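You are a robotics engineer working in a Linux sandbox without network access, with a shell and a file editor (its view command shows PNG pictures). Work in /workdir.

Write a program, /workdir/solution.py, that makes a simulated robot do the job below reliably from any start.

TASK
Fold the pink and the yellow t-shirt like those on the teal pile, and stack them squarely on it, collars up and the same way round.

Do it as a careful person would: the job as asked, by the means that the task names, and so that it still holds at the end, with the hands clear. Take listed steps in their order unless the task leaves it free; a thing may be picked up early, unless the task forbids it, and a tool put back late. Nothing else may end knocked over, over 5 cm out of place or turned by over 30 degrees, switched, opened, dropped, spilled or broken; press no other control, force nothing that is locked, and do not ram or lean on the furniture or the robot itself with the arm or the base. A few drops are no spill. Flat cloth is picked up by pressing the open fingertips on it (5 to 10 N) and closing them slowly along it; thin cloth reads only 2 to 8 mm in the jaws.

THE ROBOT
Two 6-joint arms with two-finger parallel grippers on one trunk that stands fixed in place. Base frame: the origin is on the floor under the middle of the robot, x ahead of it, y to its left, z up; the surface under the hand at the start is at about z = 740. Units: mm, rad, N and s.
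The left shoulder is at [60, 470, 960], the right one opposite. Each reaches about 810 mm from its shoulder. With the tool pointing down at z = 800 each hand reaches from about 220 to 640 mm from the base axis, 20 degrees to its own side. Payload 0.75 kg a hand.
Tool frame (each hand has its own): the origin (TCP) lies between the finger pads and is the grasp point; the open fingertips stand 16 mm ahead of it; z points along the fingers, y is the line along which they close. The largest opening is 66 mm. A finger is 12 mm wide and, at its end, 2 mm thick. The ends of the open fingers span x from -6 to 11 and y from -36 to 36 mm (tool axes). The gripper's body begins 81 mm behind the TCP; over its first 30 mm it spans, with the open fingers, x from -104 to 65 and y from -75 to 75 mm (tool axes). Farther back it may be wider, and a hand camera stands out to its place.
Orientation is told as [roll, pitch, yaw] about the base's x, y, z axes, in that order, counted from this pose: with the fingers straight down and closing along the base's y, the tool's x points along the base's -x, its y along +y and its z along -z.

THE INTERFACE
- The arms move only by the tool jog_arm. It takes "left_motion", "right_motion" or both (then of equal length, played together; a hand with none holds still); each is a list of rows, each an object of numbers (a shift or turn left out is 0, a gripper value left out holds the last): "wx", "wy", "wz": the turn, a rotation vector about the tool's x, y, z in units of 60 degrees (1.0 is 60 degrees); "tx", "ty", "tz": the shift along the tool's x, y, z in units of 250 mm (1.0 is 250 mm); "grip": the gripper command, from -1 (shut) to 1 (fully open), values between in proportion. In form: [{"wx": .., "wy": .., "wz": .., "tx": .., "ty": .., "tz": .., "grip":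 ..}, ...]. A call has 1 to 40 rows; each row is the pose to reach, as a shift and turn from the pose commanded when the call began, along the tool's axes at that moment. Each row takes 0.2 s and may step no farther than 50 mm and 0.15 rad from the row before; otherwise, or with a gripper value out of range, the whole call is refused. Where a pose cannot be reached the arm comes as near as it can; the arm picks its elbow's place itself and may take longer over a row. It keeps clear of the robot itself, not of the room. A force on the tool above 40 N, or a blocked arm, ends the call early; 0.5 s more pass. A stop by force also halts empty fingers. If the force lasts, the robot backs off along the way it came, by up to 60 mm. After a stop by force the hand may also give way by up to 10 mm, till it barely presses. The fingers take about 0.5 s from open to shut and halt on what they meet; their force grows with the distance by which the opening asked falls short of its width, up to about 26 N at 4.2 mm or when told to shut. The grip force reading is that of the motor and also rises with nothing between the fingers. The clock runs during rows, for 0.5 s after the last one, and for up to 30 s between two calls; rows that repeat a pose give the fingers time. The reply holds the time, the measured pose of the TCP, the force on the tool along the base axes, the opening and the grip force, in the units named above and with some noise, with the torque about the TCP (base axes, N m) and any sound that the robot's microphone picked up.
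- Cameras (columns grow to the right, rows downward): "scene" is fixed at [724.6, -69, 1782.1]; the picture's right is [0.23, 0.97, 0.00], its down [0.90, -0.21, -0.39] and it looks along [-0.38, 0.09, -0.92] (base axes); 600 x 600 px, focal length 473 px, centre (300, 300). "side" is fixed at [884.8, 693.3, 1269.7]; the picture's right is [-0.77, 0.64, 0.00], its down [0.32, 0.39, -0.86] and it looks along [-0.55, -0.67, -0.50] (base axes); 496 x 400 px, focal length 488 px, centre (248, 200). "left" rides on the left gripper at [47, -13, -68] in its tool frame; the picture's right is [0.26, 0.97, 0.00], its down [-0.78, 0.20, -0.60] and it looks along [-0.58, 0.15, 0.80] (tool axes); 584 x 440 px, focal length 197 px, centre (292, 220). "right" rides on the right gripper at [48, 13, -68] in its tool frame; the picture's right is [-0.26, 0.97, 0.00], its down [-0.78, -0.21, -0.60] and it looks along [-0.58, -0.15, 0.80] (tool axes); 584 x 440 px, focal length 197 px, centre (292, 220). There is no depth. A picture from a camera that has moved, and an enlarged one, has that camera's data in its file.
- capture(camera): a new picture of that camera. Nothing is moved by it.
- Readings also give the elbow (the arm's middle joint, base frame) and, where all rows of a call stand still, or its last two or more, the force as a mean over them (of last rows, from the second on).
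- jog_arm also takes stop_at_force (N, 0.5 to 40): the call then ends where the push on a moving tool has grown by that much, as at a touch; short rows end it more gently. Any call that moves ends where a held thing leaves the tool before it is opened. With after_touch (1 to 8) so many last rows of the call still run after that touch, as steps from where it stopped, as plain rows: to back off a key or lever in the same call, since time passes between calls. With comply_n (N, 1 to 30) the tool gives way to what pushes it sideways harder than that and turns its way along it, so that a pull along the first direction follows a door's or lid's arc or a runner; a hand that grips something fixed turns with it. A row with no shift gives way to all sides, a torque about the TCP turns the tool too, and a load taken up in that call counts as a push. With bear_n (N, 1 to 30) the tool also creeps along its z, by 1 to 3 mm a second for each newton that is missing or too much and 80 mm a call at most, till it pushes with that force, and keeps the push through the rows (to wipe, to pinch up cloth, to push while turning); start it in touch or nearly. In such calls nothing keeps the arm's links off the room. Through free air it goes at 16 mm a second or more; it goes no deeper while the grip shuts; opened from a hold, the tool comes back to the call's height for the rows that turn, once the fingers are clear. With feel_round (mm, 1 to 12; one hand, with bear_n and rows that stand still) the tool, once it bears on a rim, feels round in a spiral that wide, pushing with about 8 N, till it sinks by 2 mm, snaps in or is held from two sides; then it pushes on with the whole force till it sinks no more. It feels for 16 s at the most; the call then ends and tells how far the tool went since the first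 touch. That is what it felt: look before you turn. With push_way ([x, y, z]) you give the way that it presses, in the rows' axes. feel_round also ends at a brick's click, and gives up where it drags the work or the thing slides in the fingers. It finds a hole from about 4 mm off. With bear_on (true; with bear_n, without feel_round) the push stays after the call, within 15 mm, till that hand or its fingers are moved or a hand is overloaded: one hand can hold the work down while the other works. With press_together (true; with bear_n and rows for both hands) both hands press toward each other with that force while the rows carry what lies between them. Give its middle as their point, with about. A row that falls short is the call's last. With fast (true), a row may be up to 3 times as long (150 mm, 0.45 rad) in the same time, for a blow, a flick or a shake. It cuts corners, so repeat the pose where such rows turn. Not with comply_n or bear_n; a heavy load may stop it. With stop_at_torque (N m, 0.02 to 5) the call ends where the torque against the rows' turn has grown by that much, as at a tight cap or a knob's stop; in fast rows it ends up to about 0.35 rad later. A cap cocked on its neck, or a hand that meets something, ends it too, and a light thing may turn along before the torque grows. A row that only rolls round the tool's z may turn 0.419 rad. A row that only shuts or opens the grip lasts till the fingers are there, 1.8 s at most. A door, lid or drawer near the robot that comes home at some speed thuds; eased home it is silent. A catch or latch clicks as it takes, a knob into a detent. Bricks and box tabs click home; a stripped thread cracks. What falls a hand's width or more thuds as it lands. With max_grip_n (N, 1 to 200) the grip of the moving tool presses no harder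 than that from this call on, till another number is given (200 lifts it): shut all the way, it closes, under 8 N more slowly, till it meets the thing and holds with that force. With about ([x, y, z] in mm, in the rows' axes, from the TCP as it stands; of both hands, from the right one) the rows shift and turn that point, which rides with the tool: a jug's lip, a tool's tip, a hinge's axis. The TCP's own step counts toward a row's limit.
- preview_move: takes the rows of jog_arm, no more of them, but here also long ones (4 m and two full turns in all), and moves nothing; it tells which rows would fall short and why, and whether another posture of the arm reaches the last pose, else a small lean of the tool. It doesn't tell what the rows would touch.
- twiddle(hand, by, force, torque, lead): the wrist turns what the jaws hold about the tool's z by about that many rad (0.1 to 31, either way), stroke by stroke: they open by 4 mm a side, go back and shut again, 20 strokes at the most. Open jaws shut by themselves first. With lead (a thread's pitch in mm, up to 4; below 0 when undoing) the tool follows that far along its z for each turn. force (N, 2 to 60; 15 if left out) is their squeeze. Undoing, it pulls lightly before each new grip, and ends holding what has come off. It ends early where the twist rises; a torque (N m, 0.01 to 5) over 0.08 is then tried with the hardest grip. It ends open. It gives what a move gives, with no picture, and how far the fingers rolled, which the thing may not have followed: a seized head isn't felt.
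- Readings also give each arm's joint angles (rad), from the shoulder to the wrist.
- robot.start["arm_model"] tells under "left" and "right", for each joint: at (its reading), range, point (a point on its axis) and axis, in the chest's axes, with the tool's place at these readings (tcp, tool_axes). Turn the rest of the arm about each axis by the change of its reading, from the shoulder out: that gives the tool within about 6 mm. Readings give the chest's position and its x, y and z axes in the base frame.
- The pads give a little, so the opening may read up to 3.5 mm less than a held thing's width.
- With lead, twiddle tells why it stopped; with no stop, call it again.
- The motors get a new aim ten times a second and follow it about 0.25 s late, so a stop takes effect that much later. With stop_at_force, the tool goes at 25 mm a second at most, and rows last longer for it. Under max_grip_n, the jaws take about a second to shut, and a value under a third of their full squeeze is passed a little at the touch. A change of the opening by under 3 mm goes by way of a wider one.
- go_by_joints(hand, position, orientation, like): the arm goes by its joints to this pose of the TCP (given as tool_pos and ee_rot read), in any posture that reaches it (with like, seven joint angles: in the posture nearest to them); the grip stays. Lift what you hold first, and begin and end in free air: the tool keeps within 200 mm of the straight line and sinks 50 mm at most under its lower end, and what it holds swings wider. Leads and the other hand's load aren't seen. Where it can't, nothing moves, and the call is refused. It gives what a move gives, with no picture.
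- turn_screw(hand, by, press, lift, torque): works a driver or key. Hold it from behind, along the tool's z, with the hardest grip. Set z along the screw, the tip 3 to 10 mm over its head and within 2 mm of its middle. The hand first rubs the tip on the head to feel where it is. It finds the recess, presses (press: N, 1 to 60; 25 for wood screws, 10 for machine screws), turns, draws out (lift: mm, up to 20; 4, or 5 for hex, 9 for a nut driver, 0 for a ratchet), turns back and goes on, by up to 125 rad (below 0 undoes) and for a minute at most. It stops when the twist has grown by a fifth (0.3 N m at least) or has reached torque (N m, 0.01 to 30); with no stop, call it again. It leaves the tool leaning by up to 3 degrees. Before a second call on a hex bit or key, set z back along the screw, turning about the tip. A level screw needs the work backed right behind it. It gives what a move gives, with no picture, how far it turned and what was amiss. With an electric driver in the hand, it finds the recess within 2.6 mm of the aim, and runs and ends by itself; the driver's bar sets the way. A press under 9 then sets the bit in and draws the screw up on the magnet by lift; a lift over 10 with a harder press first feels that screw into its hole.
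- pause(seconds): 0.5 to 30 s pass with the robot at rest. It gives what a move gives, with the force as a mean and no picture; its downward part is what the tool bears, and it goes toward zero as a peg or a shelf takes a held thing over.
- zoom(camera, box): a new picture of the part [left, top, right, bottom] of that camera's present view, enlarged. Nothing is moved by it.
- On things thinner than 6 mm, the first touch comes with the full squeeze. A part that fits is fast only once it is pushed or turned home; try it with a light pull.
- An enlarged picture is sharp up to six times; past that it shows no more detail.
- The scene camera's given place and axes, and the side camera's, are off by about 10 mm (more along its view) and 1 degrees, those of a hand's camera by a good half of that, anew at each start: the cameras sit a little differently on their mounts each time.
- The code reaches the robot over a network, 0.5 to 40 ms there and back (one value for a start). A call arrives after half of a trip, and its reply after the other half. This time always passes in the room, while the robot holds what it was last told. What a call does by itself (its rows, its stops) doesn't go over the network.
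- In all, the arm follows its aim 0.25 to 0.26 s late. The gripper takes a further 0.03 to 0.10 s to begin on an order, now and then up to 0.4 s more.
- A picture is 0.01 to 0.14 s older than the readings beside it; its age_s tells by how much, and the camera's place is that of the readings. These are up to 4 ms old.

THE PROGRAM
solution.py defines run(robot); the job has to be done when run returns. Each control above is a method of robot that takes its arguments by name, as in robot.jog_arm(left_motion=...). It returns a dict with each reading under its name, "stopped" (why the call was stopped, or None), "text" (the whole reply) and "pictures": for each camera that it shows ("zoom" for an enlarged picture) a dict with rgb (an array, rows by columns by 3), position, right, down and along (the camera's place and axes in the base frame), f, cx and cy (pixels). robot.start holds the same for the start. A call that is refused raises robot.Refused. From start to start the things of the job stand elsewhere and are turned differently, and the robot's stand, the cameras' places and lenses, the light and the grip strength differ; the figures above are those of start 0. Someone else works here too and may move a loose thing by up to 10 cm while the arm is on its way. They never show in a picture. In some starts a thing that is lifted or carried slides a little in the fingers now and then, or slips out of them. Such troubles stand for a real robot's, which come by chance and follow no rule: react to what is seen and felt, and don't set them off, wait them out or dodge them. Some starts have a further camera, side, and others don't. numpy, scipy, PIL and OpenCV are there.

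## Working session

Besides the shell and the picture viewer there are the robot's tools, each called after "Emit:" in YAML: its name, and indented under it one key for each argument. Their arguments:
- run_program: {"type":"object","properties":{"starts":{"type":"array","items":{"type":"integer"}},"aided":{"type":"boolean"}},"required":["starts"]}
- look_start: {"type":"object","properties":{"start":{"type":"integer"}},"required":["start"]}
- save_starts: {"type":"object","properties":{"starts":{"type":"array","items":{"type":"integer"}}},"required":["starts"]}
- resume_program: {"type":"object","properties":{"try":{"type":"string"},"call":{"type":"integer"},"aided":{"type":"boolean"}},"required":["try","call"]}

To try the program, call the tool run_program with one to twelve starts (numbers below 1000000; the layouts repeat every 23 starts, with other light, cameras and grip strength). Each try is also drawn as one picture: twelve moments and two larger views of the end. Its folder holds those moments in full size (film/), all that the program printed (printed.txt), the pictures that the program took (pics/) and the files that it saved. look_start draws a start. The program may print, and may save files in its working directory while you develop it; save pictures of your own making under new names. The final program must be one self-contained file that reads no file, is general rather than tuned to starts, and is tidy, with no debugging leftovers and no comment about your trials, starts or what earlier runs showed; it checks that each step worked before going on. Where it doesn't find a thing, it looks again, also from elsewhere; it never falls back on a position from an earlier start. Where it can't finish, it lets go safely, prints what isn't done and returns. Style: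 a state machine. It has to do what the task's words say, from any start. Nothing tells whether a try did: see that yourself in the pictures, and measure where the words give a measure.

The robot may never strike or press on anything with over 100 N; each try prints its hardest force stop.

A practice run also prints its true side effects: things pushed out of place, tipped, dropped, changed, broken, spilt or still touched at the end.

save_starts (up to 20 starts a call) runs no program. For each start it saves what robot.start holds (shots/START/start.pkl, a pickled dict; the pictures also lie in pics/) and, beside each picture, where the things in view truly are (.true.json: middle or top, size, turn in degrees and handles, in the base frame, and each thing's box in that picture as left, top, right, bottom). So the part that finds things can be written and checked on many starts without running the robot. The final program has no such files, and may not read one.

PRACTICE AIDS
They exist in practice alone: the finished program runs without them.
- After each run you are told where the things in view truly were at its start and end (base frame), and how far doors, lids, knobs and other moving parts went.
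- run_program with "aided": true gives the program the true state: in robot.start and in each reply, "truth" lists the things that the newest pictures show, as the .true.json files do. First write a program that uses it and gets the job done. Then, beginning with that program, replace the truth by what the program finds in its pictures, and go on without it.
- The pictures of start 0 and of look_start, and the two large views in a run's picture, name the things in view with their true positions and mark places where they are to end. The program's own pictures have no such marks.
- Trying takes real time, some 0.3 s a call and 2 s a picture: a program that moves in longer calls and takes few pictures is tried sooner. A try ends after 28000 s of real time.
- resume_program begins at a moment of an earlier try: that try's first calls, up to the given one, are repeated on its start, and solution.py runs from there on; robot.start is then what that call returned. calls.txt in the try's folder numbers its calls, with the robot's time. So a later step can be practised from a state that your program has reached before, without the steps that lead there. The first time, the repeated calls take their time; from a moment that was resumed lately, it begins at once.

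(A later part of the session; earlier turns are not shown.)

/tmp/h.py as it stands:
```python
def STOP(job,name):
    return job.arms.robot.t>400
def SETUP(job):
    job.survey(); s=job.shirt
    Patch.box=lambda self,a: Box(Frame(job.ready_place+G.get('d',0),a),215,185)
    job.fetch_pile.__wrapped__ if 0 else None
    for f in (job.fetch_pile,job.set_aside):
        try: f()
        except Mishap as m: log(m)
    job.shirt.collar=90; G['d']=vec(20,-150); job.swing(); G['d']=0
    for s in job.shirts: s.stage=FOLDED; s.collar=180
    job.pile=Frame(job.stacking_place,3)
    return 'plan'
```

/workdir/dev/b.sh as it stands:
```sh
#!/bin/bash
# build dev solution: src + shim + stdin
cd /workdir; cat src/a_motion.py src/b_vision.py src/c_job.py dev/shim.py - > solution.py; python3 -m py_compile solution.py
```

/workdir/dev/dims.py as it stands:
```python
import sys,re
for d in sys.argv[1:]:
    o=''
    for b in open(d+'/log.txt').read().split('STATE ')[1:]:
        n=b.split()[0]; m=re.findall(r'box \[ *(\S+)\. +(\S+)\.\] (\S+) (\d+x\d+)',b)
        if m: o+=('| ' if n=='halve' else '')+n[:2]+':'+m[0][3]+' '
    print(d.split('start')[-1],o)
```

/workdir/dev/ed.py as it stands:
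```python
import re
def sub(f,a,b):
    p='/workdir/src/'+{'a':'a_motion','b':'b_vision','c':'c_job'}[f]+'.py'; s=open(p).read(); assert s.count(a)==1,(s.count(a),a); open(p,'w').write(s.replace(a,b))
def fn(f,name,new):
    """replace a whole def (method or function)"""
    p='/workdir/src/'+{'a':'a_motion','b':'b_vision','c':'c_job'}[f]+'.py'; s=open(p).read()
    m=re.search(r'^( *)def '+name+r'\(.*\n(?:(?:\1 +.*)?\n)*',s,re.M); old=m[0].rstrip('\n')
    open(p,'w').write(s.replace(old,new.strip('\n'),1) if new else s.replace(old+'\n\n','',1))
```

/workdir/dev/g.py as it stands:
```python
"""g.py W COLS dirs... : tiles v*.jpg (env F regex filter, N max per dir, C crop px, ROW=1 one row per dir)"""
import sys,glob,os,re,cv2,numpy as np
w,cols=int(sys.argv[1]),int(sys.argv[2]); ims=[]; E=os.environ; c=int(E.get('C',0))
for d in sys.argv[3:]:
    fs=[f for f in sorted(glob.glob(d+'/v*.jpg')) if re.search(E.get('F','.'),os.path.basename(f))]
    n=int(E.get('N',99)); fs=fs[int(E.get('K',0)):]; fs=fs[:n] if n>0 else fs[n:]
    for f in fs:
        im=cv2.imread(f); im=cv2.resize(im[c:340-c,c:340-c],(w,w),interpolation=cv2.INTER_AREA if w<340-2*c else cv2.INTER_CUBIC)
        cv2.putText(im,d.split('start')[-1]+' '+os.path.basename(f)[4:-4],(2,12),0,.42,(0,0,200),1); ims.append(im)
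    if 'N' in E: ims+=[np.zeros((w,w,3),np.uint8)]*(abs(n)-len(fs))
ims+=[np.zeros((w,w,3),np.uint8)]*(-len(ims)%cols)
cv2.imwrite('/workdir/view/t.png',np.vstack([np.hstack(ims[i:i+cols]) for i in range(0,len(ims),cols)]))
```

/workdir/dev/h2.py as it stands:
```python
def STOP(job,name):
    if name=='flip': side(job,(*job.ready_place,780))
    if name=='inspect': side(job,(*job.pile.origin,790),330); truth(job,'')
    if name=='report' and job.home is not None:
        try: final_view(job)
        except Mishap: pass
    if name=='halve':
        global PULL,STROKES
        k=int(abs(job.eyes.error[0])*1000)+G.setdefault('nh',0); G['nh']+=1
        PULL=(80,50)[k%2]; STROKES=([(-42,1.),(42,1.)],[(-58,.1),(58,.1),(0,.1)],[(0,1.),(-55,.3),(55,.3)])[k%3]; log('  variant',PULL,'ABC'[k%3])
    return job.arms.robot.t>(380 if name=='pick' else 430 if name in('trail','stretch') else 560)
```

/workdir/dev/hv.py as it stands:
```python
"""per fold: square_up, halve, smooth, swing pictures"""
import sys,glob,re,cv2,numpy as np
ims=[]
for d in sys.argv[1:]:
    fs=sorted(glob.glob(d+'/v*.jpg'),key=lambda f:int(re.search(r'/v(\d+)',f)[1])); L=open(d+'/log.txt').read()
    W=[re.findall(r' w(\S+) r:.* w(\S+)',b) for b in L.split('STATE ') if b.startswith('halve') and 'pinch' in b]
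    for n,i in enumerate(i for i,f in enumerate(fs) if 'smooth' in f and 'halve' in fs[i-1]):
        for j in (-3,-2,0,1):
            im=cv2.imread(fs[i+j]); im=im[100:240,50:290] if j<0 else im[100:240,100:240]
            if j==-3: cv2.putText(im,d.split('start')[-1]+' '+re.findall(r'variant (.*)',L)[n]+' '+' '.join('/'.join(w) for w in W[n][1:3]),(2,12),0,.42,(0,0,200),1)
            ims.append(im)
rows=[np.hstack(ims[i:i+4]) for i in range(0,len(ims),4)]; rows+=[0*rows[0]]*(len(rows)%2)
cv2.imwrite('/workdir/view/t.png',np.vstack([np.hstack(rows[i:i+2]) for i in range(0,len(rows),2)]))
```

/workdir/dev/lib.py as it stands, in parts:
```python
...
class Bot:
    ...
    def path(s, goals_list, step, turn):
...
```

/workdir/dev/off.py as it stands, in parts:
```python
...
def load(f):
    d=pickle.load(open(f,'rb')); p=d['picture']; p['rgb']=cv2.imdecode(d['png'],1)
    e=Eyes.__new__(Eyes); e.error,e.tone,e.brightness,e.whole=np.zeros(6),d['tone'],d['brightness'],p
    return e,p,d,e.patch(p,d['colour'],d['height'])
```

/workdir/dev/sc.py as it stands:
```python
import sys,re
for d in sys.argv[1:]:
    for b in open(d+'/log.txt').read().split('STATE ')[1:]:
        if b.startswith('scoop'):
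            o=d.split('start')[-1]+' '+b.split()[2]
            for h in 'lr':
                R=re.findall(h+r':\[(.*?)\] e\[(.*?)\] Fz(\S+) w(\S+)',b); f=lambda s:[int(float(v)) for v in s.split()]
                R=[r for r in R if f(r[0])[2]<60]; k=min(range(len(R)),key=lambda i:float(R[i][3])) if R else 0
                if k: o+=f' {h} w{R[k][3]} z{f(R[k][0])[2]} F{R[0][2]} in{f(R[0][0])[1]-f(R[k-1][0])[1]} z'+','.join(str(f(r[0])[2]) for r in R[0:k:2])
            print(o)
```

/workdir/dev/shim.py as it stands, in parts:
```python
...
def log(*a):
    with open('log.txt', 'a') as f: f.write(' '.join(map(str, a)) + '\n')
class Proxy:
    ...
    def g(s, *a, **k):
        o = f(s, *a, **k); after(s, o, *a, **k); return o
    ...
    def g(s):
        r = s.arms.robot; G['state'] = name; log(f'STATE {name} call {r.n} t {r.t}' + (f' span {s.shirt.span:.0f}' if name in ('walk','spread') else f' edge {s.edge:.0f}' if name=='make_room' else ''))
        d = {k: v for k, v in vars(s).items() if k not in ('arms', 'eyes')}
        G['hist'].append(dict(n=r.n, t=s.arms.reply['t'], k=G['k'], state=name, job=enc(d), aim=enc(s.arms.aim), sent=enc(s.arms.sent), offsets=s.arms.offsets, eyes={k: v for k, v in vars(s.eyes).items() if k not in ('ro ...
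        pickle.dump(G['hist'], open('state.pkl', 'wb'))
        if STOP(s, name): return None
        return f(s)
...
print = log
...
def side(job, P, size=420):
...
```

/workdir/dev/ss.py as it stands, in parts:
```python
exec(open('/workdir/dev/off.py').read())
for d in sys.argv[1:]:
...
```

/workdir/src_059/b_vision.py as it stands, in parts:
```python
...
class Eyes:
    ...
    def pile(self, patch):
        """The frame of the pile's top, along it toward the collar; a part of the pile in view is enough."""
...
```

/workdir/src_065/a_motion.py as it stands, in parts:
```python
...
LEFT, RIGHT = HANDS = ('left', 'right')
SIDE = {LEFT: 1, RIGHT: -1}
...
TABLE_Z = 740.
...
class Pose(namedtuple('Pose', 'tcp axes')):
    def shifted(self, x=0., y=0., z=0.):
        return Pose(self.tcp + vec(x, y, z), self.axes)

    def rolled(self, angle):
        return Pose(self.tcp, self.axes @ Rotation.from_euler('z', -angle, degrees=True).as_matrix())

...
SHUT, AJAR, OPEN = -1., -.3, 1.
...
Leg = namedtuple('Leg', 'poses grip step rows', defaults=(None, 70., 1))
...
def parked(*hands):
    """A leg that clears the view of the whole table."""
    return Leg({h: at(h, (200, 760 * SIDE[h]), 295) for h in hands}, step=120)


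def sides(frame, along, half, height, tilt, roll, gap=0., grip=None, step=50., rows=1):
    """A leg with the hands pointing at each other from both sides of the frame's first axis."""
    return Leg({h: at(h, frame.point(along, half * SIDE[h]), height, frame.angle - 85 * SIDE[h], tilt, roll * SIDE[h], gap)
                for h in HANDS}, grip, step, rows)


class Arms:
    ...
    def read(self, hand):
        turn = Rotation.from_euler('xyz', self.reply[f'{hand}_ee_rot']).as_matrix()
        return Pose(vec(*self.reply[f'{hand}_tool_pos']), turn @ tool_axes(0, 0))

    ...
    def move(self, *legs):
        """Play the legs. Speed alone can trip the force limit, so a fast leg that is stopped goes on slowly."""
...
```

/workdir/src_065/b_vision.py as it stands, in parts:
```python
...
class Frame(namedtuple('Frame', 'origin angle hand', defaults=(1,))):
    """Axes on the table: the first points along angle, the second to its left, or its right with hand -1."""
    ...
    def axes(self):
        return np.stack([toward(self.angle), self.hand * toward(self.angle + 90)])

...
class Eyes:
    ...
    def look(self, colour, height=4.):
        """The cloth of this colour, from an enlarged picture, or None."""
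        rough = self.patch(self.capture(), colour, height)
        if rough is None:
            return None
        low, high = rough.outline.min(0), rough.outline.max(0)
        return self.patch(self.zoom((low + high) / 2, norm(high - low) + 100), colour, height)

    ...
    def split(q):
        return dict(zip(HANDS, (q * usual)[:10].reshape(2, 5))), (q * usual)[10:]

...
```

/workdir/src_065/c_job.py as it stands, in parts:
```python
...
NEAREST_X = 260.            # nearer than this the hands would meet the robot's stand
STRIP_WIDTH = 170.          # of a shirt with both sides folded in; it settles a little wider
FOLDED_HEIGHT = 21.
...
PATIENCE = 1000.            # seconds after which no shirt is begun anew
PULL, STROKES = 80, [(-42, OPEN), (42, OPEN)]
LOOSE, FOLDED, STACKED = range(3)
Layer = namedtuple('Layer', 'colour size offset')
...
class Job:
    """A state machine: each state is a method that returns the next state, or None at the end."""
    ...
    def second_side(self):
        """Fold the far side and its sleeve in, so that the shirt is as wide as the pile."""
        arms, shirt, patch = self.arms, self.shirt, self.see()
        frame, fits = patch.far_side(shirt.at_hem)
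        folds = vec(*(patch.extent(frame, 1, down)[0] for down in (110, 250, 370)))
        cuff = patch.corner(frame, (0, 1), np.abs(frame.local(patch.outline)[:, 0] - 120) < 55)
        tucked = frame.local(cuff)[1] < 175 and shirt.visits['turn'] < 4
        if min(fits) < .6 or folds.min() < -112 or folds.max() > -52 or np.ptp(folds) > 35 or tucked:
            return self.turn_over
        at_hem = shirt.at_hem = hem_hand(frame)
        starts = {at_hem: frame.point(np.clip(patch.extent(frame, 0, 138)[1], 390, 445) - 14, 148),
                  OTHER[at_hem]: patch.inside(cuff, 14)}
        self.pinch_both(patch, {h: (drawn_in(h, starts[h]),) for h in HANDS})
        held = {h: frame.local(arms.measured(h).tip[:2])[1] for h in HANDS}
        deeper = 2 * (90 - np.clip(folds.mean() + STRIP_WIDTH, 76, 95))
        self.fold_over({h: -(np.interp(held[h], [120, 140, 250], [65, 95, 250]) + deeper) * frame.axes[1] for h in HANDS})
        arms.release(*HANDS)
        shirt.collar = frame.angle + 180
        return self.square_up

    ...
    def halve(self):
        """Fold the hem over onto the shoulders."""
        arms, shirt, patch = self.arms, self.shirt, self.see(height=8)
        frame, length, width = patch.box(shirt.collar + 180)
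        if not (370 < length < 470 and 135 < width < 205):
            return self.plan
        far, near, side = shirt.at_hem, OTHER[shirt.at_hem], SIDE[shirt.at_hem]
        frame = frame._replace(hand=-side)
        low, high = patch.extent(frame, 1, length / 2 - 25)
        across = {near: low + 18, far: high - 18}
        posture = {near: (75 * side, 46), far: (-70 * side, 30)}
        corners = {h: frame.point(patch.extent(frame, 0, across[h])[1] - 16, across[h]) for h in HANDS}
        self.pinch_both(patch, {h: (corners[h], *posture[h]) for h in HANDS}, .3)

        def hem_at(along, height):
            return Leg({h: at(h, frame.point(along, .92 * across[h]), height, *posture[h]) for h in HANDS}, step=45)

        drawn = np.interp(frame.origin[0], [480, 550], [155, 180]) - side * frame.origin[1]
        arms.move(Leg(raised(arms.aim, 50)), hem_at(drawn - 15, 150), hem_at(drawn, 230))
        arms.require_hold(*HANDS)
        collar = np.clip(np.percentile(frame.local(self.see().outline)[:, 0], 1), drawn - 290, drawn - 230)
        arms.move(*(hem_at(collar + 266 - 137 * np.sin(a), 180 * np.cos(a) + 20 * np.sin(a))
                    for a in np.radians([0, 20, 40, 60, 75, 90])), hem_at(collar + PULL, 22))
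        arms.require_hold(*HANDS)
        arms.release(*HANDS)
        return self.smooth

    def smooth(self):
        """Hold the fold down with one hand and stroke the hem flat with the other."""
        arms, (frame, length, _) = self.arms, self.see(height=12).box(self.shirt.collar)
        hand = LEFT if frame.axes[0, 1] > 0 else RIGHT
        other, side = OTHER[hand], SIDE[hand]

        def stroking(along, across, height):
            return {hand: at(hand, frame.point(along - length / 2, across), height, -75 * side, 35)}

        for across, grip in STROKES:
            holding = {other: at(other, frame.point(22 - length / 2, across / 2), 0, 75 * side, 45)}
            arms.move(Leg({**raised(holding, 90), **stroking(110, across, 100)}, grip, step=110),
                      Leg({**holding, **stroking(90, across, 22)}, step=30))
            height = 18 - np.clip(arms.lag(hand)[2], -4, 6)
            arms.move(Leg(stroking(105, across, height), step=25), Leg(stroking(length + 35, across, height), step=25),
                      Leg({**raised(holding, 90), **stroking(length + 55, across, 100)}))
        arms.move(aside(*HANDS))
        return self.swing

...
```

View /workdir/view/t.png

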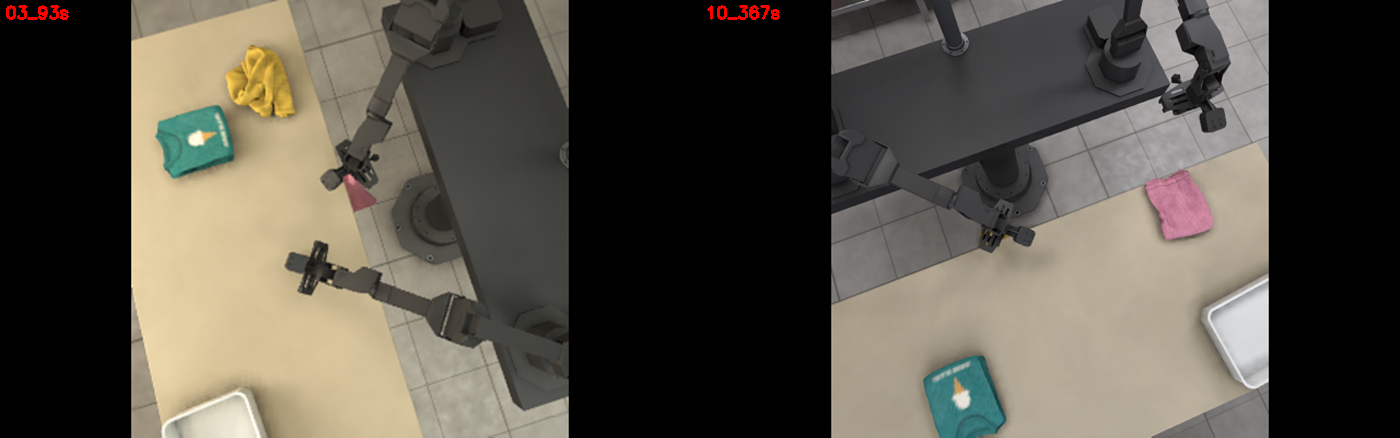

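```bash
cd /workdir; sed -n '333,335p' runs/065_start147/calls.txt | cut -c1-300; python3 dev/sc.py runs/065* | cut -c1-110; awk '/^STATE scoop/{c++} c==2' runs/065_start147/log.txt | head -12 | cut -c1-130 | tr -s ' '; awk '/^STATE return_pile/{c++} c==1' runs/065_start155/log.txt | head -22 | sed 's/l:.*r:/r:/' | cut -c1-130| tr -s ' '
```

```text
333 420.6 s jog_arm
334 421.6 s jog_arm
335 422.6 s jog_arm
145 288 l w8.0 z27 F15 in50 z27,27,28,28 r w8.8 z24 F14 in-41 z27,27,28,27
145 324 l w8.4 z27 F15 in51 z27,28,28,28 r w7.9 z20 F7 in-41 z28,28,28,28
146 279 l w6.1 z28 F18 in52 z27,27,29,29 r w8.4 z24 F13 in-45 z28,28,28,28
146 315 l w8.2 z28 F18 in52 z27,27,29,28 r w7.4 z28 F15 in-46 z28,28,28,28
147 309 l w4.8 z25 F26 in49 z25,26,27,27 r w7.6 z16 F22 in-35 z27,27,27,27
147 324
147 337 r w58.7 z26 F22 in0 z26
148 352 l w7.1 z28 F18 in46 z26,27,28,29 r w10.7 z21 F14 in-44 z25,25,25,24
148 393 l w7.2 z27 F13 in51 z27,27,27,27,28 r w8.9 z19 F16 in-48 z25,25,25,25,25
149 276 l w6.8 z26 F16 in47 z26,27,27,27 r w8.4 z25 F11 in-44 z27,27,27,28
149 313 l w8.2 z27 F15 in43 z26,26,27,26,27 r w8.4 z26 F16 in-47 z27,27,27,28,27
150 287 l w7.2 z27 F15 in49 z26,26,28,28 r w6.8 z26 F12 in-47 z27,27,27,27
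150 323 l w4.9 z27 F15 in50 z26,26,28,28 r w3.8 z25 F9 in-44 z27,27,27,27
150 338 l w4.4 z28 F12 in50 z26,26,27,27 r w4.0 z27 F13 in-48 z27,27,27,27
150 353 l w4.5 z27 F14 in49 z26,26,27,27 r w4.5 z25 F8 in-45 z27,27,27,27
155 302 l w8.5 z27 F14 in48 z26,26,27,27 r w7.5 z25 F14 in-48 z27,27,27,27
155 337 l w6.9 z28 F17 in55 z26,26,28,29 r w5.8 z24 F13 in-48 z27,27,27,27
156 282 l w6.7 z27 F8 in53 z27,27,28,28 r w8.7 z22 F14 in-45 z27,27,27,27
156 317 l w7.9 z28 F10 in51 z27,27,28,29 r w7.3 z22 F8 in-43 z27,27,27,27
161 300 l w7.4 z27 F14 in50 z27,27,28,28 r w7.8 z28 F12 in-44 z29,29,29,29
161 335 l w7.2 z29 F18 in49 z27,28,29,28 r w7.4 z25 F13 in-44 z29,29,29,29
STATE scoop call 324 t 413.1
 box [430. 171.] -9 209x158 ext [225. 170.]
 mv#327 t415.9 l:[398. 253. 92.] e[-1. 2. -2.] Fz3 w60.9 r:[368. 100. 85.] e[-8. -5. -9.] Fz2 w61.2 
 mv#329 t417.6 l:[394. 253. 25.] e[-5. 3. 5.] Fz22 w58.2 r:[374. 106. 26.] e[-1. 0. 10.] Fz14 w59.7 
 mv#330 t418.4 l:[394. 253. 25.] e[-5. 2. -3.] Fz8 w59.4 r:[374. 106. 26.] e[-1. 0. 4.] Fz12 w59.7 
 mv#331 t419.1 l:[394. 253. 25.] e[-3. 12. -3.] Fz14 w59.4 r:[379. 111. 26.] e[ 2. -4. 4.] Fz19 w60.1 
 mv#332 t419.9 l:[395. 252. 25.] e[-2. 11. -5.] Fz10 w59.9 r:[379. 111. 26.] e[ 2. -4. 4.] Fz18 w60.1 
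 mv#333 t420.6 l:[396. 251. 26.] e[-2. 10. -6.] Fz5 w60.0 r:[379. 112. 27.] e[ 2. -3. 5.] Fz18 w60.1 
 mv#334 t421.6 l:[390. 233. 26.] e[-6. 2. -6.] Fz1 w61.0 r:[385. 120. 27.] e[ 6. -5. 5.] Fz18 w60.1 
 mv#335 t422.6 l:[390. 229. 26.] e[0. 0. 0.] Fz-0 w60.9 r:[388. 125. 27.] e[0. 0. 0.] Fz-5 w60.5 stopped in row 1 (right hand):
 mv#336 t423.7 l:[400. 263. 35.] e[-1. 2. -5.] Fz-6 w60.8 r:[372. 96. 27.] e[-2. 0. -3.] Fz-6 w60.7 
scoop: a move ended early: stopped in row 1 (right hand): the force on the tool passed its limit at 40 N (the readings are from af
STATE return_pile call 358 t 455.6
 mv#359 t456.6 r:[ 198. -757. 286.] e[ -2. 2. -10.] Fz-3 w23.3 
 pile [ 415. -189.] 0.9
 mv#362 t459.0 r:[ 424. -182. 128.] e[1. 3. 7.] Fz4 w65.9 
 mv#364 t460.0 r:[ 424. -181. 82.] e[1. 3. 7.] Fz5 w65.9 
 mv#365 t460.8 r:[ 421. -184. 73.] e[2. 4. 9.] Fz6 w65.8 
 mv#366 t461.5 r:[ 423. -183. 67.] e[ 4. 4. 11.] Fz8 w65.8 
 mv#367 t462.2 r:[ 424. -182. 63.] e[ 5. 6. 15.] Fz13 w65.8 
 mv#368 t463.1 r:[ 459. -208. 62.] e[-3. 18. 13.] Fz11 w65.6 
 mv#369 t463.8 r:[ 459. -207. 61.] e[-2. 18. 16.] Fz16 w65.6 
 mv#370 t465.2 r:[ 574. -299. 61.] e[ 1. 27. 18.] Fz16 w65.9 
 mv#371 t466.5 r:[ 701. -404. 61.] e[ 6. 36. 23.] Fz16 w66.1 
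 mv#372 t467.2 r:[ 710. -428. 61.] e[ 8. 45. 24.] Fz16 w66.1 
 mv#373 t470.1 r:[ 197. -759. 286.] e[-3. 0. -9.] Fz-3 w66.3 
 pile [ 695. -438.] 1.8
STATE plan call 375 t 470.1
STATE report call 375 t 470.1
 mv#376 t472.0 r:[ 469. -455. 296.] e[ 0. -2. -5.] Fz-4 w66.3 
 true end p[ 681. -442. 77.]top108 y[ 685. -432. 52.]top73 t[ 699. -415. 31.] t[ 711. -407. 10.]
END 472.0
```

```bash
cd /workdir && rm -f view/t.png; python3 dev/hv.py runs/065_start1{45,46,47,48,49,50,55,56,61,64,65}; python3 dev/dims.py runs/065* | sed 's/sq:[0-9x]* //g'
```

```text
145 | ha:413x170 sm:203x167 sw:210x171 sw:210x172 | ha:412x166 sm:202x165 sw:209x167 sw:210x165 sw:210x165 sc:210x165 in:191x180 sw:209x175 sc:209x175 in:199x187 
146 | ha:402x156 sm:202x164 sw:210x167 sw:213x164 | ha:423x162 sm:213x164 sw:213x171 sw:216x175 sw:216x175 sc:216x175 in:205x176 sw:212x167 sc:212x167 in:206x152 
147 | ha:420x165 sm:202x176 sw:207x184 sw:201x187 | ha:412x161 sm:215x162 sw:223x163 sw:212x161 sw:212x161 sc:212x161 sc:209x158 sc:209x158 
148 | ha:412x161 sm:192x167 sw:214x167 sw:210x172 | ha:403x159 sm:209x160 sw:211x164 sw:202x164 sw:203x164 sc:203x164 in:189x172 sw:209x177 sw:209x175 sc:209x175 in:193x172 
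149 | ha:413x168 sm:185x174 sw:210x174 sw:207x173 | ha:418x171 sm:214x180 sw:214x183 sw:212x185 sw:212x185 sc:212x185 in:204x195 sw:206x183 sc:206x183 in:194x178 
150 | ha:408x174 sm:213x175 sw:218x176 sw:220x173 | ha:419x175 sm:210x181 sw:211x182 sw:212x182 sw:212x182 sc:212x182 in:201x187 sw:222x179 sc:222x179 sc:217x178 sc:216x177 in:205x205 
155 | ha:416x164 sm:187x171 sw:214x174 sw:215x177 | ha:413x172 sm:221x178 sw:223x176 sw:217x179 sw:217x179 sc:218x179 in:208x187 sw:214x181 sc:214x181 in:195x168 
156 | ha:413x159 sm:195x169 sw:209x168 sw:205x169 | ha:412x158 sm:204x165 sw:209x172 sw:206x172 sw:206x173 sc:206x173 in:191x174 sw:204x174 sc:205x174 in:202x176 
158 
161 | ha:408x166 sm:202x170 sw:206x170 sw:202x178 | ha:408x167 sm:203x171 sw:205x173 sw:206x171 sw:206x171 sc:206x171 in:188x177 sw:202x178 sc:202x178 in:197x185 
164 | ha:414x151 sm:215x162 sw:212x164 sw:212x155 
165 | ha:408x155 sm:199x151 sw:209x161 sw:207x161 
```

View /workdir/view/t.png

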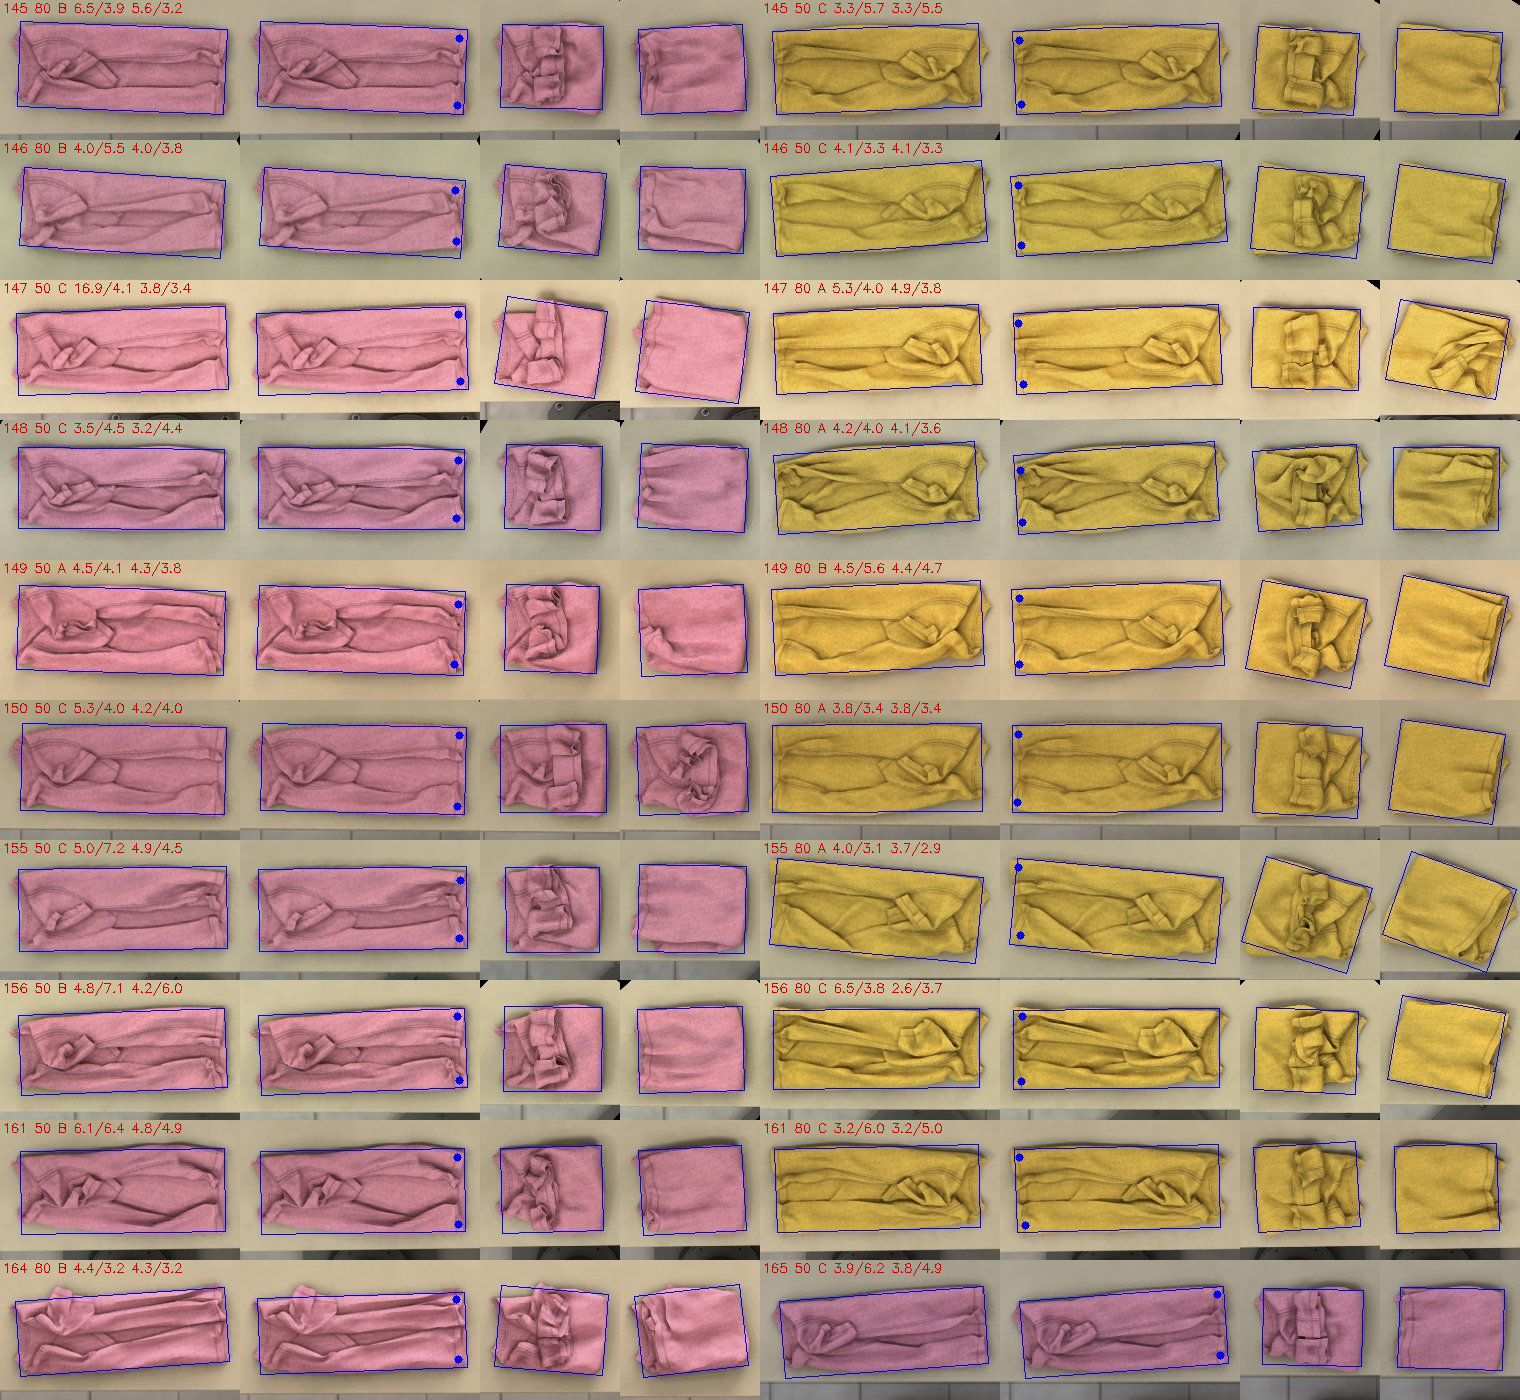

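```bash
cd /workdir && rm -f view/t.png; F='fetch_pile' N=-1 C=70 python3 dev/g.py 260 6 runs/065_start1{45,46,48,49,55,56}; cp view/t.png view/a.png; F='[0-9]_inspect' N=1 C=70 python3 dev/g.py 260 6 runs/065_start1{45,46,48,49,55,56}; cp view/t.png view/b.png;  F='return_pile' N=-1 C=70 python3 dev/g.py 260 6 runs/065_start1{45,46,48,49,55,56}; python3 -c "
import cv2,numpy as np
cv2.imwrite('view/t.png',np.vstack([cv2.imread('view/%s.png'%k) for k in 'abt']))"
python3 - <<'E'
import json,glob,re
for s in 145,146,147,148,149,150,155,156,161:
    T=[t for f in glob.glob(f'/workdir/shots/{s%23}/pics/*true.json') for t in (lambda j:j.get('things',j) if isinstance(j,dict) else j)(json.load(open(f))) if 'teal' in t['name']]
    L=open(f'/workdir/runs/065_start{s}/log.txt').read(); P=re.findall(r'  pile (.*)',L)
    print(s,[(t['centre'],t.get('turn',t.get('yaw_deg'))) for t in T if t['centre'][2]>760][:1],P[0],P[-1])
print(T[0])
for s in 145,146,149,155,161:
  for b in open(f'/workdir/runs/065_start{s}/log.txt').read().split('STATE '):
    if b.startswith('scoop'): w=re.search(r'x(\d+) ext',b)[1]; last=b.strip().split('\n')[-1]
    if b.startswith('flip'):
        R=re.findall(r'l:\[(.*?)\] e\[(.*?)\].*r:\[(.*?)\] e\[(.*?)\]',last+'\n'+b); y=lambda s:float(s.split()[1])
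        print(s,w,[f'{y(r[0])-y(r[2]):.0f}/{y(r[3])-y(r[1]):.0f}' for r in R[:-1]])
E
```

```text
145 [] [ 754. -383.] 0.2 [ 753. -372.] 6.0
146 [] [ 533. -407.] 1.9 [ 533. -409.] 3.2
147 [] [ 729. -384.] -3.9 [ 716. -382.] 2.8
148 [] [ 593. -558.] 4.9 [ 601. -577.] 9.1
149 [] [ 642. -390.] 3.2 [ 643. -378.] 0.5
150 [] [ 731. -399.] 2.9 [ 696. -387.] -5.0
155 [] [ 699. -443.] 0.6 [ 695. -438.] 1.8
156 [] [ 786. -447.] 0.5 [ 781. -439.] 12.4
161 [] [ 741. -383.] -0.2 [ 736. -374.] -4.4Traceback (most recent call last):
  File "<stdin>", line 6, in <module>
IndexError: list index out of range
```

View /workdir/view/t.png

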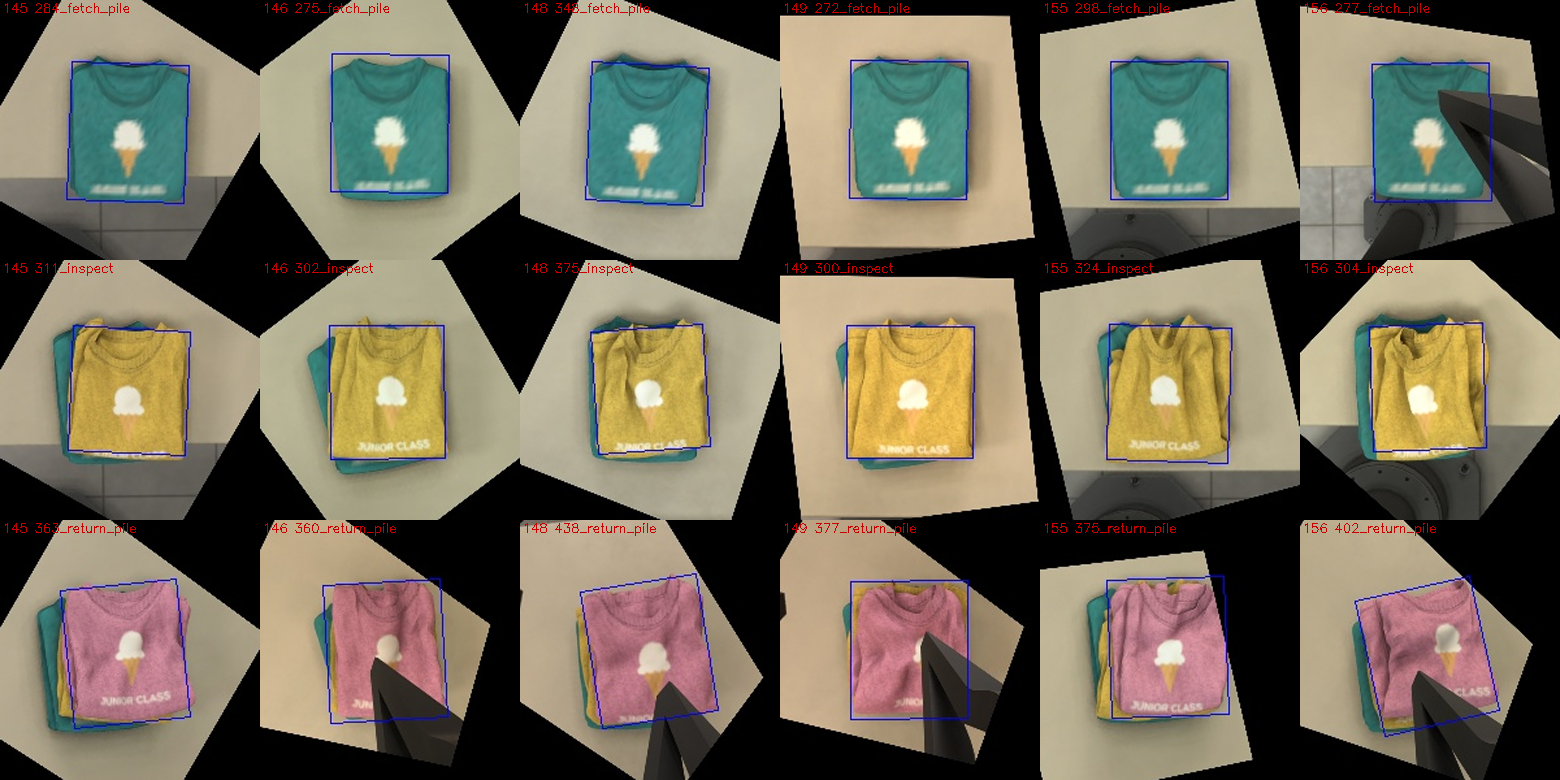

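```bash
cd /workdir && python3 - <<'E'
import re
for s in 145,146,148,149,155,156,161:
  for b in open(f'/workdir/runs/065_start{s}/log.txt').read().split('STATE '):
    if b.startswith('scoop'): w=re.search(r'x(\d+) ext',b)[1]; last=b.strip().split('\n')[-1]; c=b.split()[2]
    if b.startswith('flip'):
        R=re.findall(r'l:\[(.*?)\] e\[(.*?)\].*r:\[(.*?)\] e\[(.*?)\]',last+'\n'+b); y=lambda s:float(s.split()[1])
        print(s,c,b.split()[2],w,*[f'{y(r[0])-y(r[2]):.0f}/{y(r[3])-y(r[1]):.0f}' for r in R[:-1]],R[-2][0].split()[2],R[-2][2].split()[2])
E
python3 - <<'E'
import sys; sys.path.insert(0,'/workdir/dev')
from ed import *
sub('c','PULL, STROKES = 80, [(-42, OPEN), (42, OPEN)]\n','')
sub('c','collar + PULL','collar + 70')
sub('c','in STROKES:','in (0, OPEN), (-55, .3), (55, .3):')
sub('c','STRIP_WIDTH = 170.','STRIP_WIDTH = 178.')
sub('c','STRIP_WIDTH, 76, 95)','STRIP_WIDTH, 80, 97)')
s=open('/workdir/dev/h2.py').read()
i=s.index("    if name=='halve':"); j=s.index("    return job.arms.robot.t>")
open('/workdir/dev/h2.py','w').write(s[:i]+s[j:])
E
cat dev/h2.py - > /tmp/h.py <<'E'
def STOP(job,name):
    return name=='plan'
def shot(job):
    side(job,(*job.pile.origin,790),360); job.eyes.look('yellow',45)
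def withdraw(self):
        arms, held = self.arms, dict(self.arms.aim)
        middle = (held[LEFT].tip + held[RIGHT].tip) / 2
        here = Frame(middle[:2], self.pile.angle)
        def off(hand, outward, up, roll=0.):
            return {hand: held[hand].shifted(*outward * SIDE[hand] * here.axes[1], up).rolled(roll)}
        shot(self)
        arms.move(Leg(off(LEFT, 0, 1), AJAR, rows=3)); shot(self)
        arms.move(Leg(off(LEFT, 60, 9), step=20)); shot(self)
        arms.move(Leg(off(LEFT, 60, 50, -20)), Leg(off(LEFT, -5, 50, -20), SHUT), Leg(off(LEFT, -5, -12, -20), step=25)); shot(self)
        arms.move(Leg(off(RIGHT, 0, 1), AJAR, rows=3), Leg(off(RIGHT, 60, 9), step=20)); shot(self)
        arms.move(Leg({**off(LEFT, 5, 60, -20), **off(RIGHT, 75, 60)}),
                  *(sides(here, 0, 190, middle[2] - TABLE_Z + 170, 60, roll, step=100) for roll in (220, 110)), parked(*HANDS)); side(self,(*self.pile.origin,790),360)
Job.withdraw=withdraw
E
dev/b.sh < /tmp/h.py
```

```text
145 288 300 165 58/-1 92/6 101/11 110/15 113/1 107/8 60. 63.
145 324 337 175 61/-1 96/11 102/18 99/5 96/10 78. 84.
146 279 292 175 61/-1 96/10 102/19 97/8 91/15 59. 61.
146 315 328 167 58/-1 83/16 78/8 71/16 81. 82.
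148 352 365 164 58/-1 86/10 92/18 90/5 88/8 57. 65.
148 393 407 175 58/2 91/16 89/5 88/6 81. 83.
149 276 289 185 70/-1 110/7 119/12 125/20 122/6 119/11 57. 58.
149 313 328 183 70/-2 105/10 109/18 108/6 104/10 78. 81.
155 302 315 179 62/2 92/19 89/6 83/14 60. 63.
155 337 350 181 65/0 99/14 97/4 91/11 82. 84.
156 282 295 173 57/0 83/21 80/5 74/14 61. 63.
156 317 330 174 58/1 92/14 89/4 89/7 82. 83.
161 300 313 171 56/1 86/17 82/7 80/11 59. 62.
161 335 348 178 64/-1 98/12 102/22 99/5 95/11 80. 82.
```

Emit:
resume_program:
  try: "065_start146"
  call: 279

```text
start 146: the program ran to its end; ended at 339 s after 2 calls; force stops 0; side effects: shirt pile was pushed out of place; picture: runs/066_start146/film.png
truly, at the start (base frame, mm): pink t-shirt middle [318.0, 405.0, 766.0], its own corners (two of the hem, then the upper outer ends) [[334.0, 395.0, 741.0], [314.0, 458.0, 741.0], [301.0, 498.0, 745.0], [366.0, 318.0, 741.0]], the middle of its top edge [344.0, 517.0, 741.0], 24% lying open; yellow t-shirt middle [283.0, -391.0, 766.0], its own corners (two of the hem, then the upper outer ends) [[271.0, -377.0, 741.0], [271.0, -444.0, 741.0], [271.0, -486.0, 745.0], [264.0, -294.0, 741.0]], the middle of its top edge [224.0, -490.0, 741.0], 24% lying open
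truly, at the end (base frame, mm): pink t-shirt middle [418.0, 506.0, 752.0], its own corners (two of the hem, then the upper outer ends) [[329.0, 536.0, 755.0], [323.0, 503.0, 753.0], [430.0, 564.0, 745.0], [340.0, 489.0, 747.0]], the middle of its top edge [315.0, 502.0, 742.0], 23% lying open; yellow t-shirt middle [430.0, 177.0, 752.0], its own corners (two of the hem, then the upper outer ends) [[322.0, 217.0, 745.0], [326.0, 134.0, 751.0], [402.0, 172.0, 755.0], [438.0, 129.0, 745.0]], the middle of its top edge [316.0, 174.0, 742.0], 25% lying open
```

```bash
cd /workdir; rm -f view/t.png; d=$(ls -d runs/066*); F='side' python3 dev/g.py 300 6 $d; cp view/t.png view/a.png;  F='[0-9]_(flip|insp)' C=70 python3 dev/g.py 300 6 $d; python3 -c "
import cv2,numpy as np
cv2.imwrite('view/t.png',np.vstack([cv2.imread('view/%s.png'%k) for k in 'at']))"; awk '/^STATE flip/{c++} c==1' $d/log.txt | cut -c1-130| tr -s ' '
```

```text
Traceback (most recent call last):
  File "/workdir/dev/g.py", line 12, in <module>
    cv2.imwrite('/workdir/view/t.png',np.vstack([np.hstack(ims[i:i+cols]) for i in range(0,len(ims),cols)]))
                                      ~~~~~~~~~^^^^^^^^^^^^^^^^^^^^^^^^^^^^^^^^^^^^^^^^^^^^^^^^^^^^^^^^^^^^
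    return _nx.concatenate(arrs, 0, dtype=dtype, casting=casting)
           ~~~~~~~~~~~~~~~^^^^^^^^^^^^^^^^^^^^^^^^^^^^^^^^^^^^^^^
ValueError: need at least one array to concatenate
cp: cannot stat 'view/t.png': No such file or directory
Traceback (most recent call last):
  File "/workdir/dev/g.py", line 12, in <module>
    cv2.imwrite('/workdir/view/t.png',np.vstack([np.hstack(ims[i:i+cols]) for i in range(0,len(ims),cols)]))
                                      ~~~~~~~~~^^^^^^^^^^^^^^^^^^^^^^^^^^^^^^^^^^^^^^^^^^^^^^^^^^^^^^^^^^^^
ValueError: need at least one array to concatenate
[ WARN:0@0.021] global loadsave.cpp:275 findDecoder imread_('view/t.png'): can't open/read file: check file path/integrity
Traceback (most recent call last):
  File "<string>", line 3, in <module>
    cv2.imwrite('view/t.png',np.vstack([cv2.imread('view/%s.png'%k) for k in 'at']))
                             ~~~~~~~~~^^^^^^^^^^^^^^^^^^^^^^^^^^^^^^^^^^^^^^^^^^^^^
ValueError: all the input arrays must have same number of dimensions, but the array at index 0 has 3 dimension(s) and the array at index 1 has 2 dimension(s)
```

View /workdir/view/t.png

```text
The path /workdir/view/t.png does not exist. Please provide a valid path.
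```

```bash
cd /workdir && sed -i "s/^    return name=='plan'$/    return name=='plan' and len(job.layers)>1/" /tmp/h.py && dev/b.sh < /tmp/h.py; cat > dev/fl.sh <<'E'
#!/bin/bash
cd /workdir; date; rm -f view/t.png; d=$(ls -d runs/$1*); n=${2:-6}; F='side' N=$n python3 dev/g.py 300 $n $d; cp view/t.png view/a.png;  F='[0-9]_(flip|insp)' N=$n C=70 python3 dev/g.py 300 $n $d; python3 -c "
import cv2,numpy as np
cv2.imwrite('view/t.png',np.vstack([cv2.imread('view/%s.png'%k) for k in 'at']))"; awk '/^STATE flip/{c++} c==1' $d/log.txt | cut -c1-130| tr -s ' ' | sed 's/\. / /g;s/\.\]/]/g'
E
chmod +x dev/fl.sh
```

```text
(no output)
```

Emit:
resume_program:
  try: "065_start146"
  call: 279

```text
start 146: the program ran to its end; ended at 372 s after 46 calls; force stops 0; side effects: shirt pile was pushed out of place; picture: runs/067_start146/film.png
truly, at the start (base frame, mm): pink t-shirt middle [318.0, 405.0, 766.0], its own corners (two of the hem, then the upper outer ends) [[334.0, 395.0, 741.0], [314.0, 458.0, 741.0], [301.0, 498.0, 745.0], [366.0, 318.0, 741.0]], the middle of its top edge [344.0, 517.0, 741.0], 24% lying open; yellow t-shirt middle [283.0, -391.0, 766.0], its own corners (two of the hem, then the upper outer ends) [[271.0, -377.0, 741.0], [271.0, -444.0, 741.0], [271.0, -486.0, 745.0], [264.0, -294.0, 741.0]], the middle of its top edge [224.0, -490.0, 741.0], 24% lying open
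truly, at the end (base frame, mm): pink t-shirt middle [418.0, 506.0, 752.0], its own corners (two of the hem, then the upper outer ends) [[329.0, 536.0, 755.0], [323.0, 503.0, 753.0], [430.0, 564.0, 745.0], [340.0, 489.0, 747.0]], the middle of its top edge [315.0, 502.0, 742.0], 23% lying open; yellow t-shirt middle [432.0, -177.0, 795.0], its own corners (two of the hem, then the upper outer ends) [[542.0, -148.0, 786.0], [527.0, -238.0, 791.0], [454.0, -185.0, 791.0], [419.0, -219.0, 800.0]], the middle of its top edge [535.0, -193.0, 783.0], 25% lying open
```

```bash
cd /workdir && dev/fl.sh 067
```

```text
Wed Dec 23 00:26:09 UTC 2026
STATE flip call 296 t 351.9
 mv#297 t353.1 l:[384 221 48] e[-4 -8 3] Fz4 w7.2 r:[377 128 46] e[-5 6 1] Fz-4 w8.3 
 mv#298 t357.1 l:[ 305 -139 238] e[-7 -1 -5] Fz4 w7.1 r:[ 309 -228 243] e[-2 6 0] Fz-5 w8.1 
 mv#299 t359.7 l:[ 481 -143 60] e[-7 -5 -2] Fz6 w6.9 r:[ 478 -226 61] e[-5 9 4] Fz6 w8.1 
 mv#304 t361.3 l:[ 486 -139 57] e[-2 -1 -6] Fz6 w22.5 r:[ 479 -228 60] e[-4 7 3] Fz4 w8.1 
 mv#308 t362.8 l:[484 -81 55] e[ -4 -3 -15] Fz-7 w22.6 r:[ 479 -228 60] e[-4 7 3] Fz5 w8.1 
 mv#312 t364.8 l:[ 487 -144 55] e[-1 -1 5] Fz10 w0.2 r:[ 480 -228 60] e[-4 7 3] Fz4 w8.1 
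 mv#316 t367.1 l:[ 487 -144 55] e[-1 -1 5] Fz9 w0.2 r:[ 481 -289 60] e[-2 6 -6] Fz-9 w23.0 
 mv#320 t371.6 l:[202 753 292] e[ 2 -7 -3] Fz-4 w0.2 r:[ 199 -754 280] e[ -1 5 -15] Fz-4 w23.0 
STATE inspect call 321 t 371.6
 box [ 441 -181] -4 200x175 ext [222 185]
 print 0.27
STATE plan call 323 t 371.6
END 371.6
```

View /workdir/view/t.png

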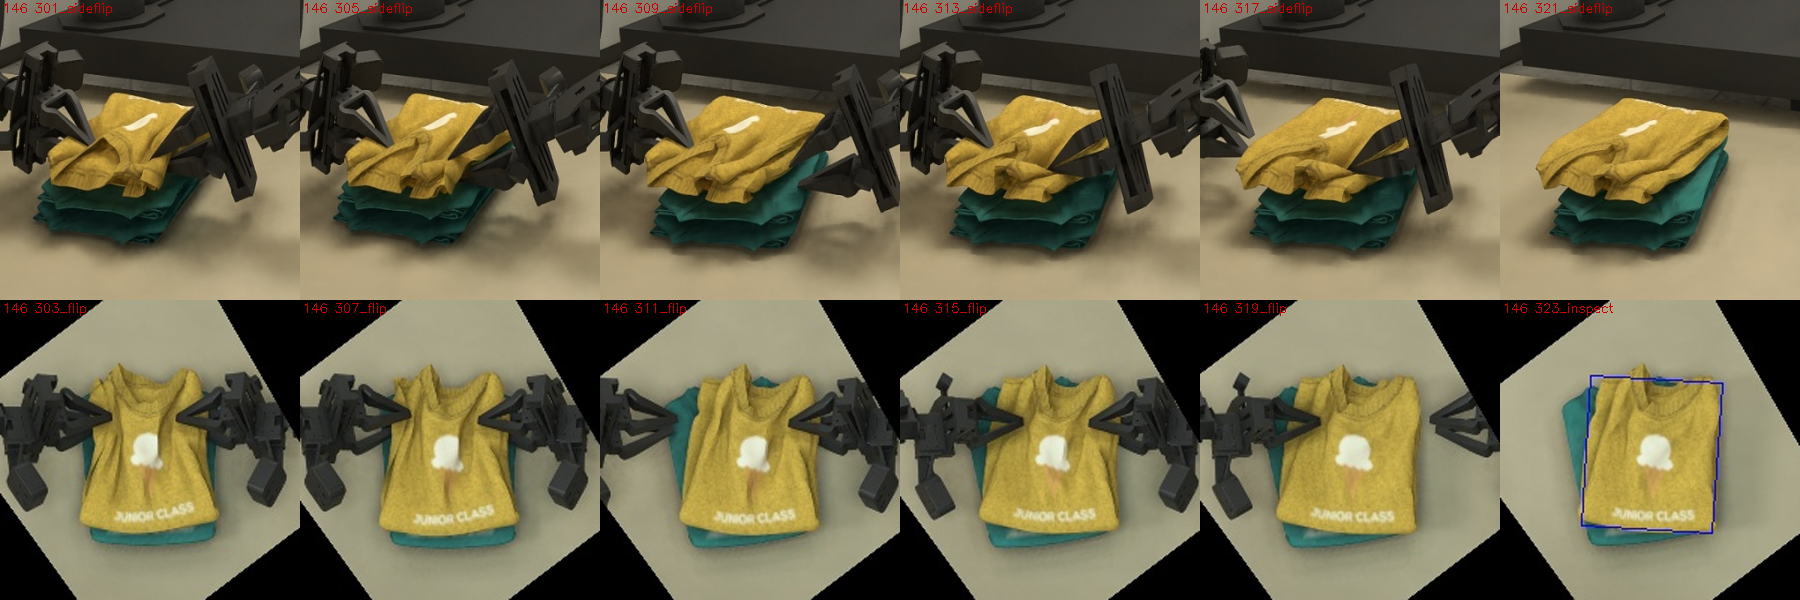

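```bash
cd /workdir && python3 - <<'E'
s=open('/tmp/h.py').read()
i=s.index("        shot(self)\n        arms.move(Leg(off(LEFT, 0, 1)"); j=s.index("        arms.move(Leg({**off(LEFT, 5, 60")
s=s[:i]+'''        arms.move(Leg({**off(LEFT, 6, 0), **off(RIGHT, 6, -10)}, rows=2)); shot(self)
        arms.move(Leg(off(LEFT, 3, 14), AJAR, rows=3), Leg(off(LEFT, 60, 26), step=20)); shot(self)
        arms.move(Leg(off(LEFT, 60, 55, -20)), Leg(off(LEFT, -30, 55, -20), SHUT), Leg(off(LEFT, -30, 2, -20), step=30), Leg(off(LEFT, 55, 6, -20), step=20)); shot(self)
        arms.move(Leg(off(LEFT, 60, 55, -20)), Leg(off(LEFT, -5, 50, -20)), Leg(off(LEFT, -5, -12, -20), step=25),
            Leg(off(RIGHT, 3, 12), AJAR, rows=3), Leg(off(RIGHT, 60, 20), step=20)); shot(self)
        arms.move(Leg(off(RIGHT, 60, 55, 20)), Leg(off(RIGHT, -30, 55, 20), SHUT), Leg(off(RIGHT, -30, 2, 20), step=30), Leg(off(RIGHT, 55, 4, 20), step=20)); shot(self)
'''+s[j:]
open('/tmp/h.py','w').write(s)
E
dev/b.sh < /tmp/h.py
```

```text
(no output)
```

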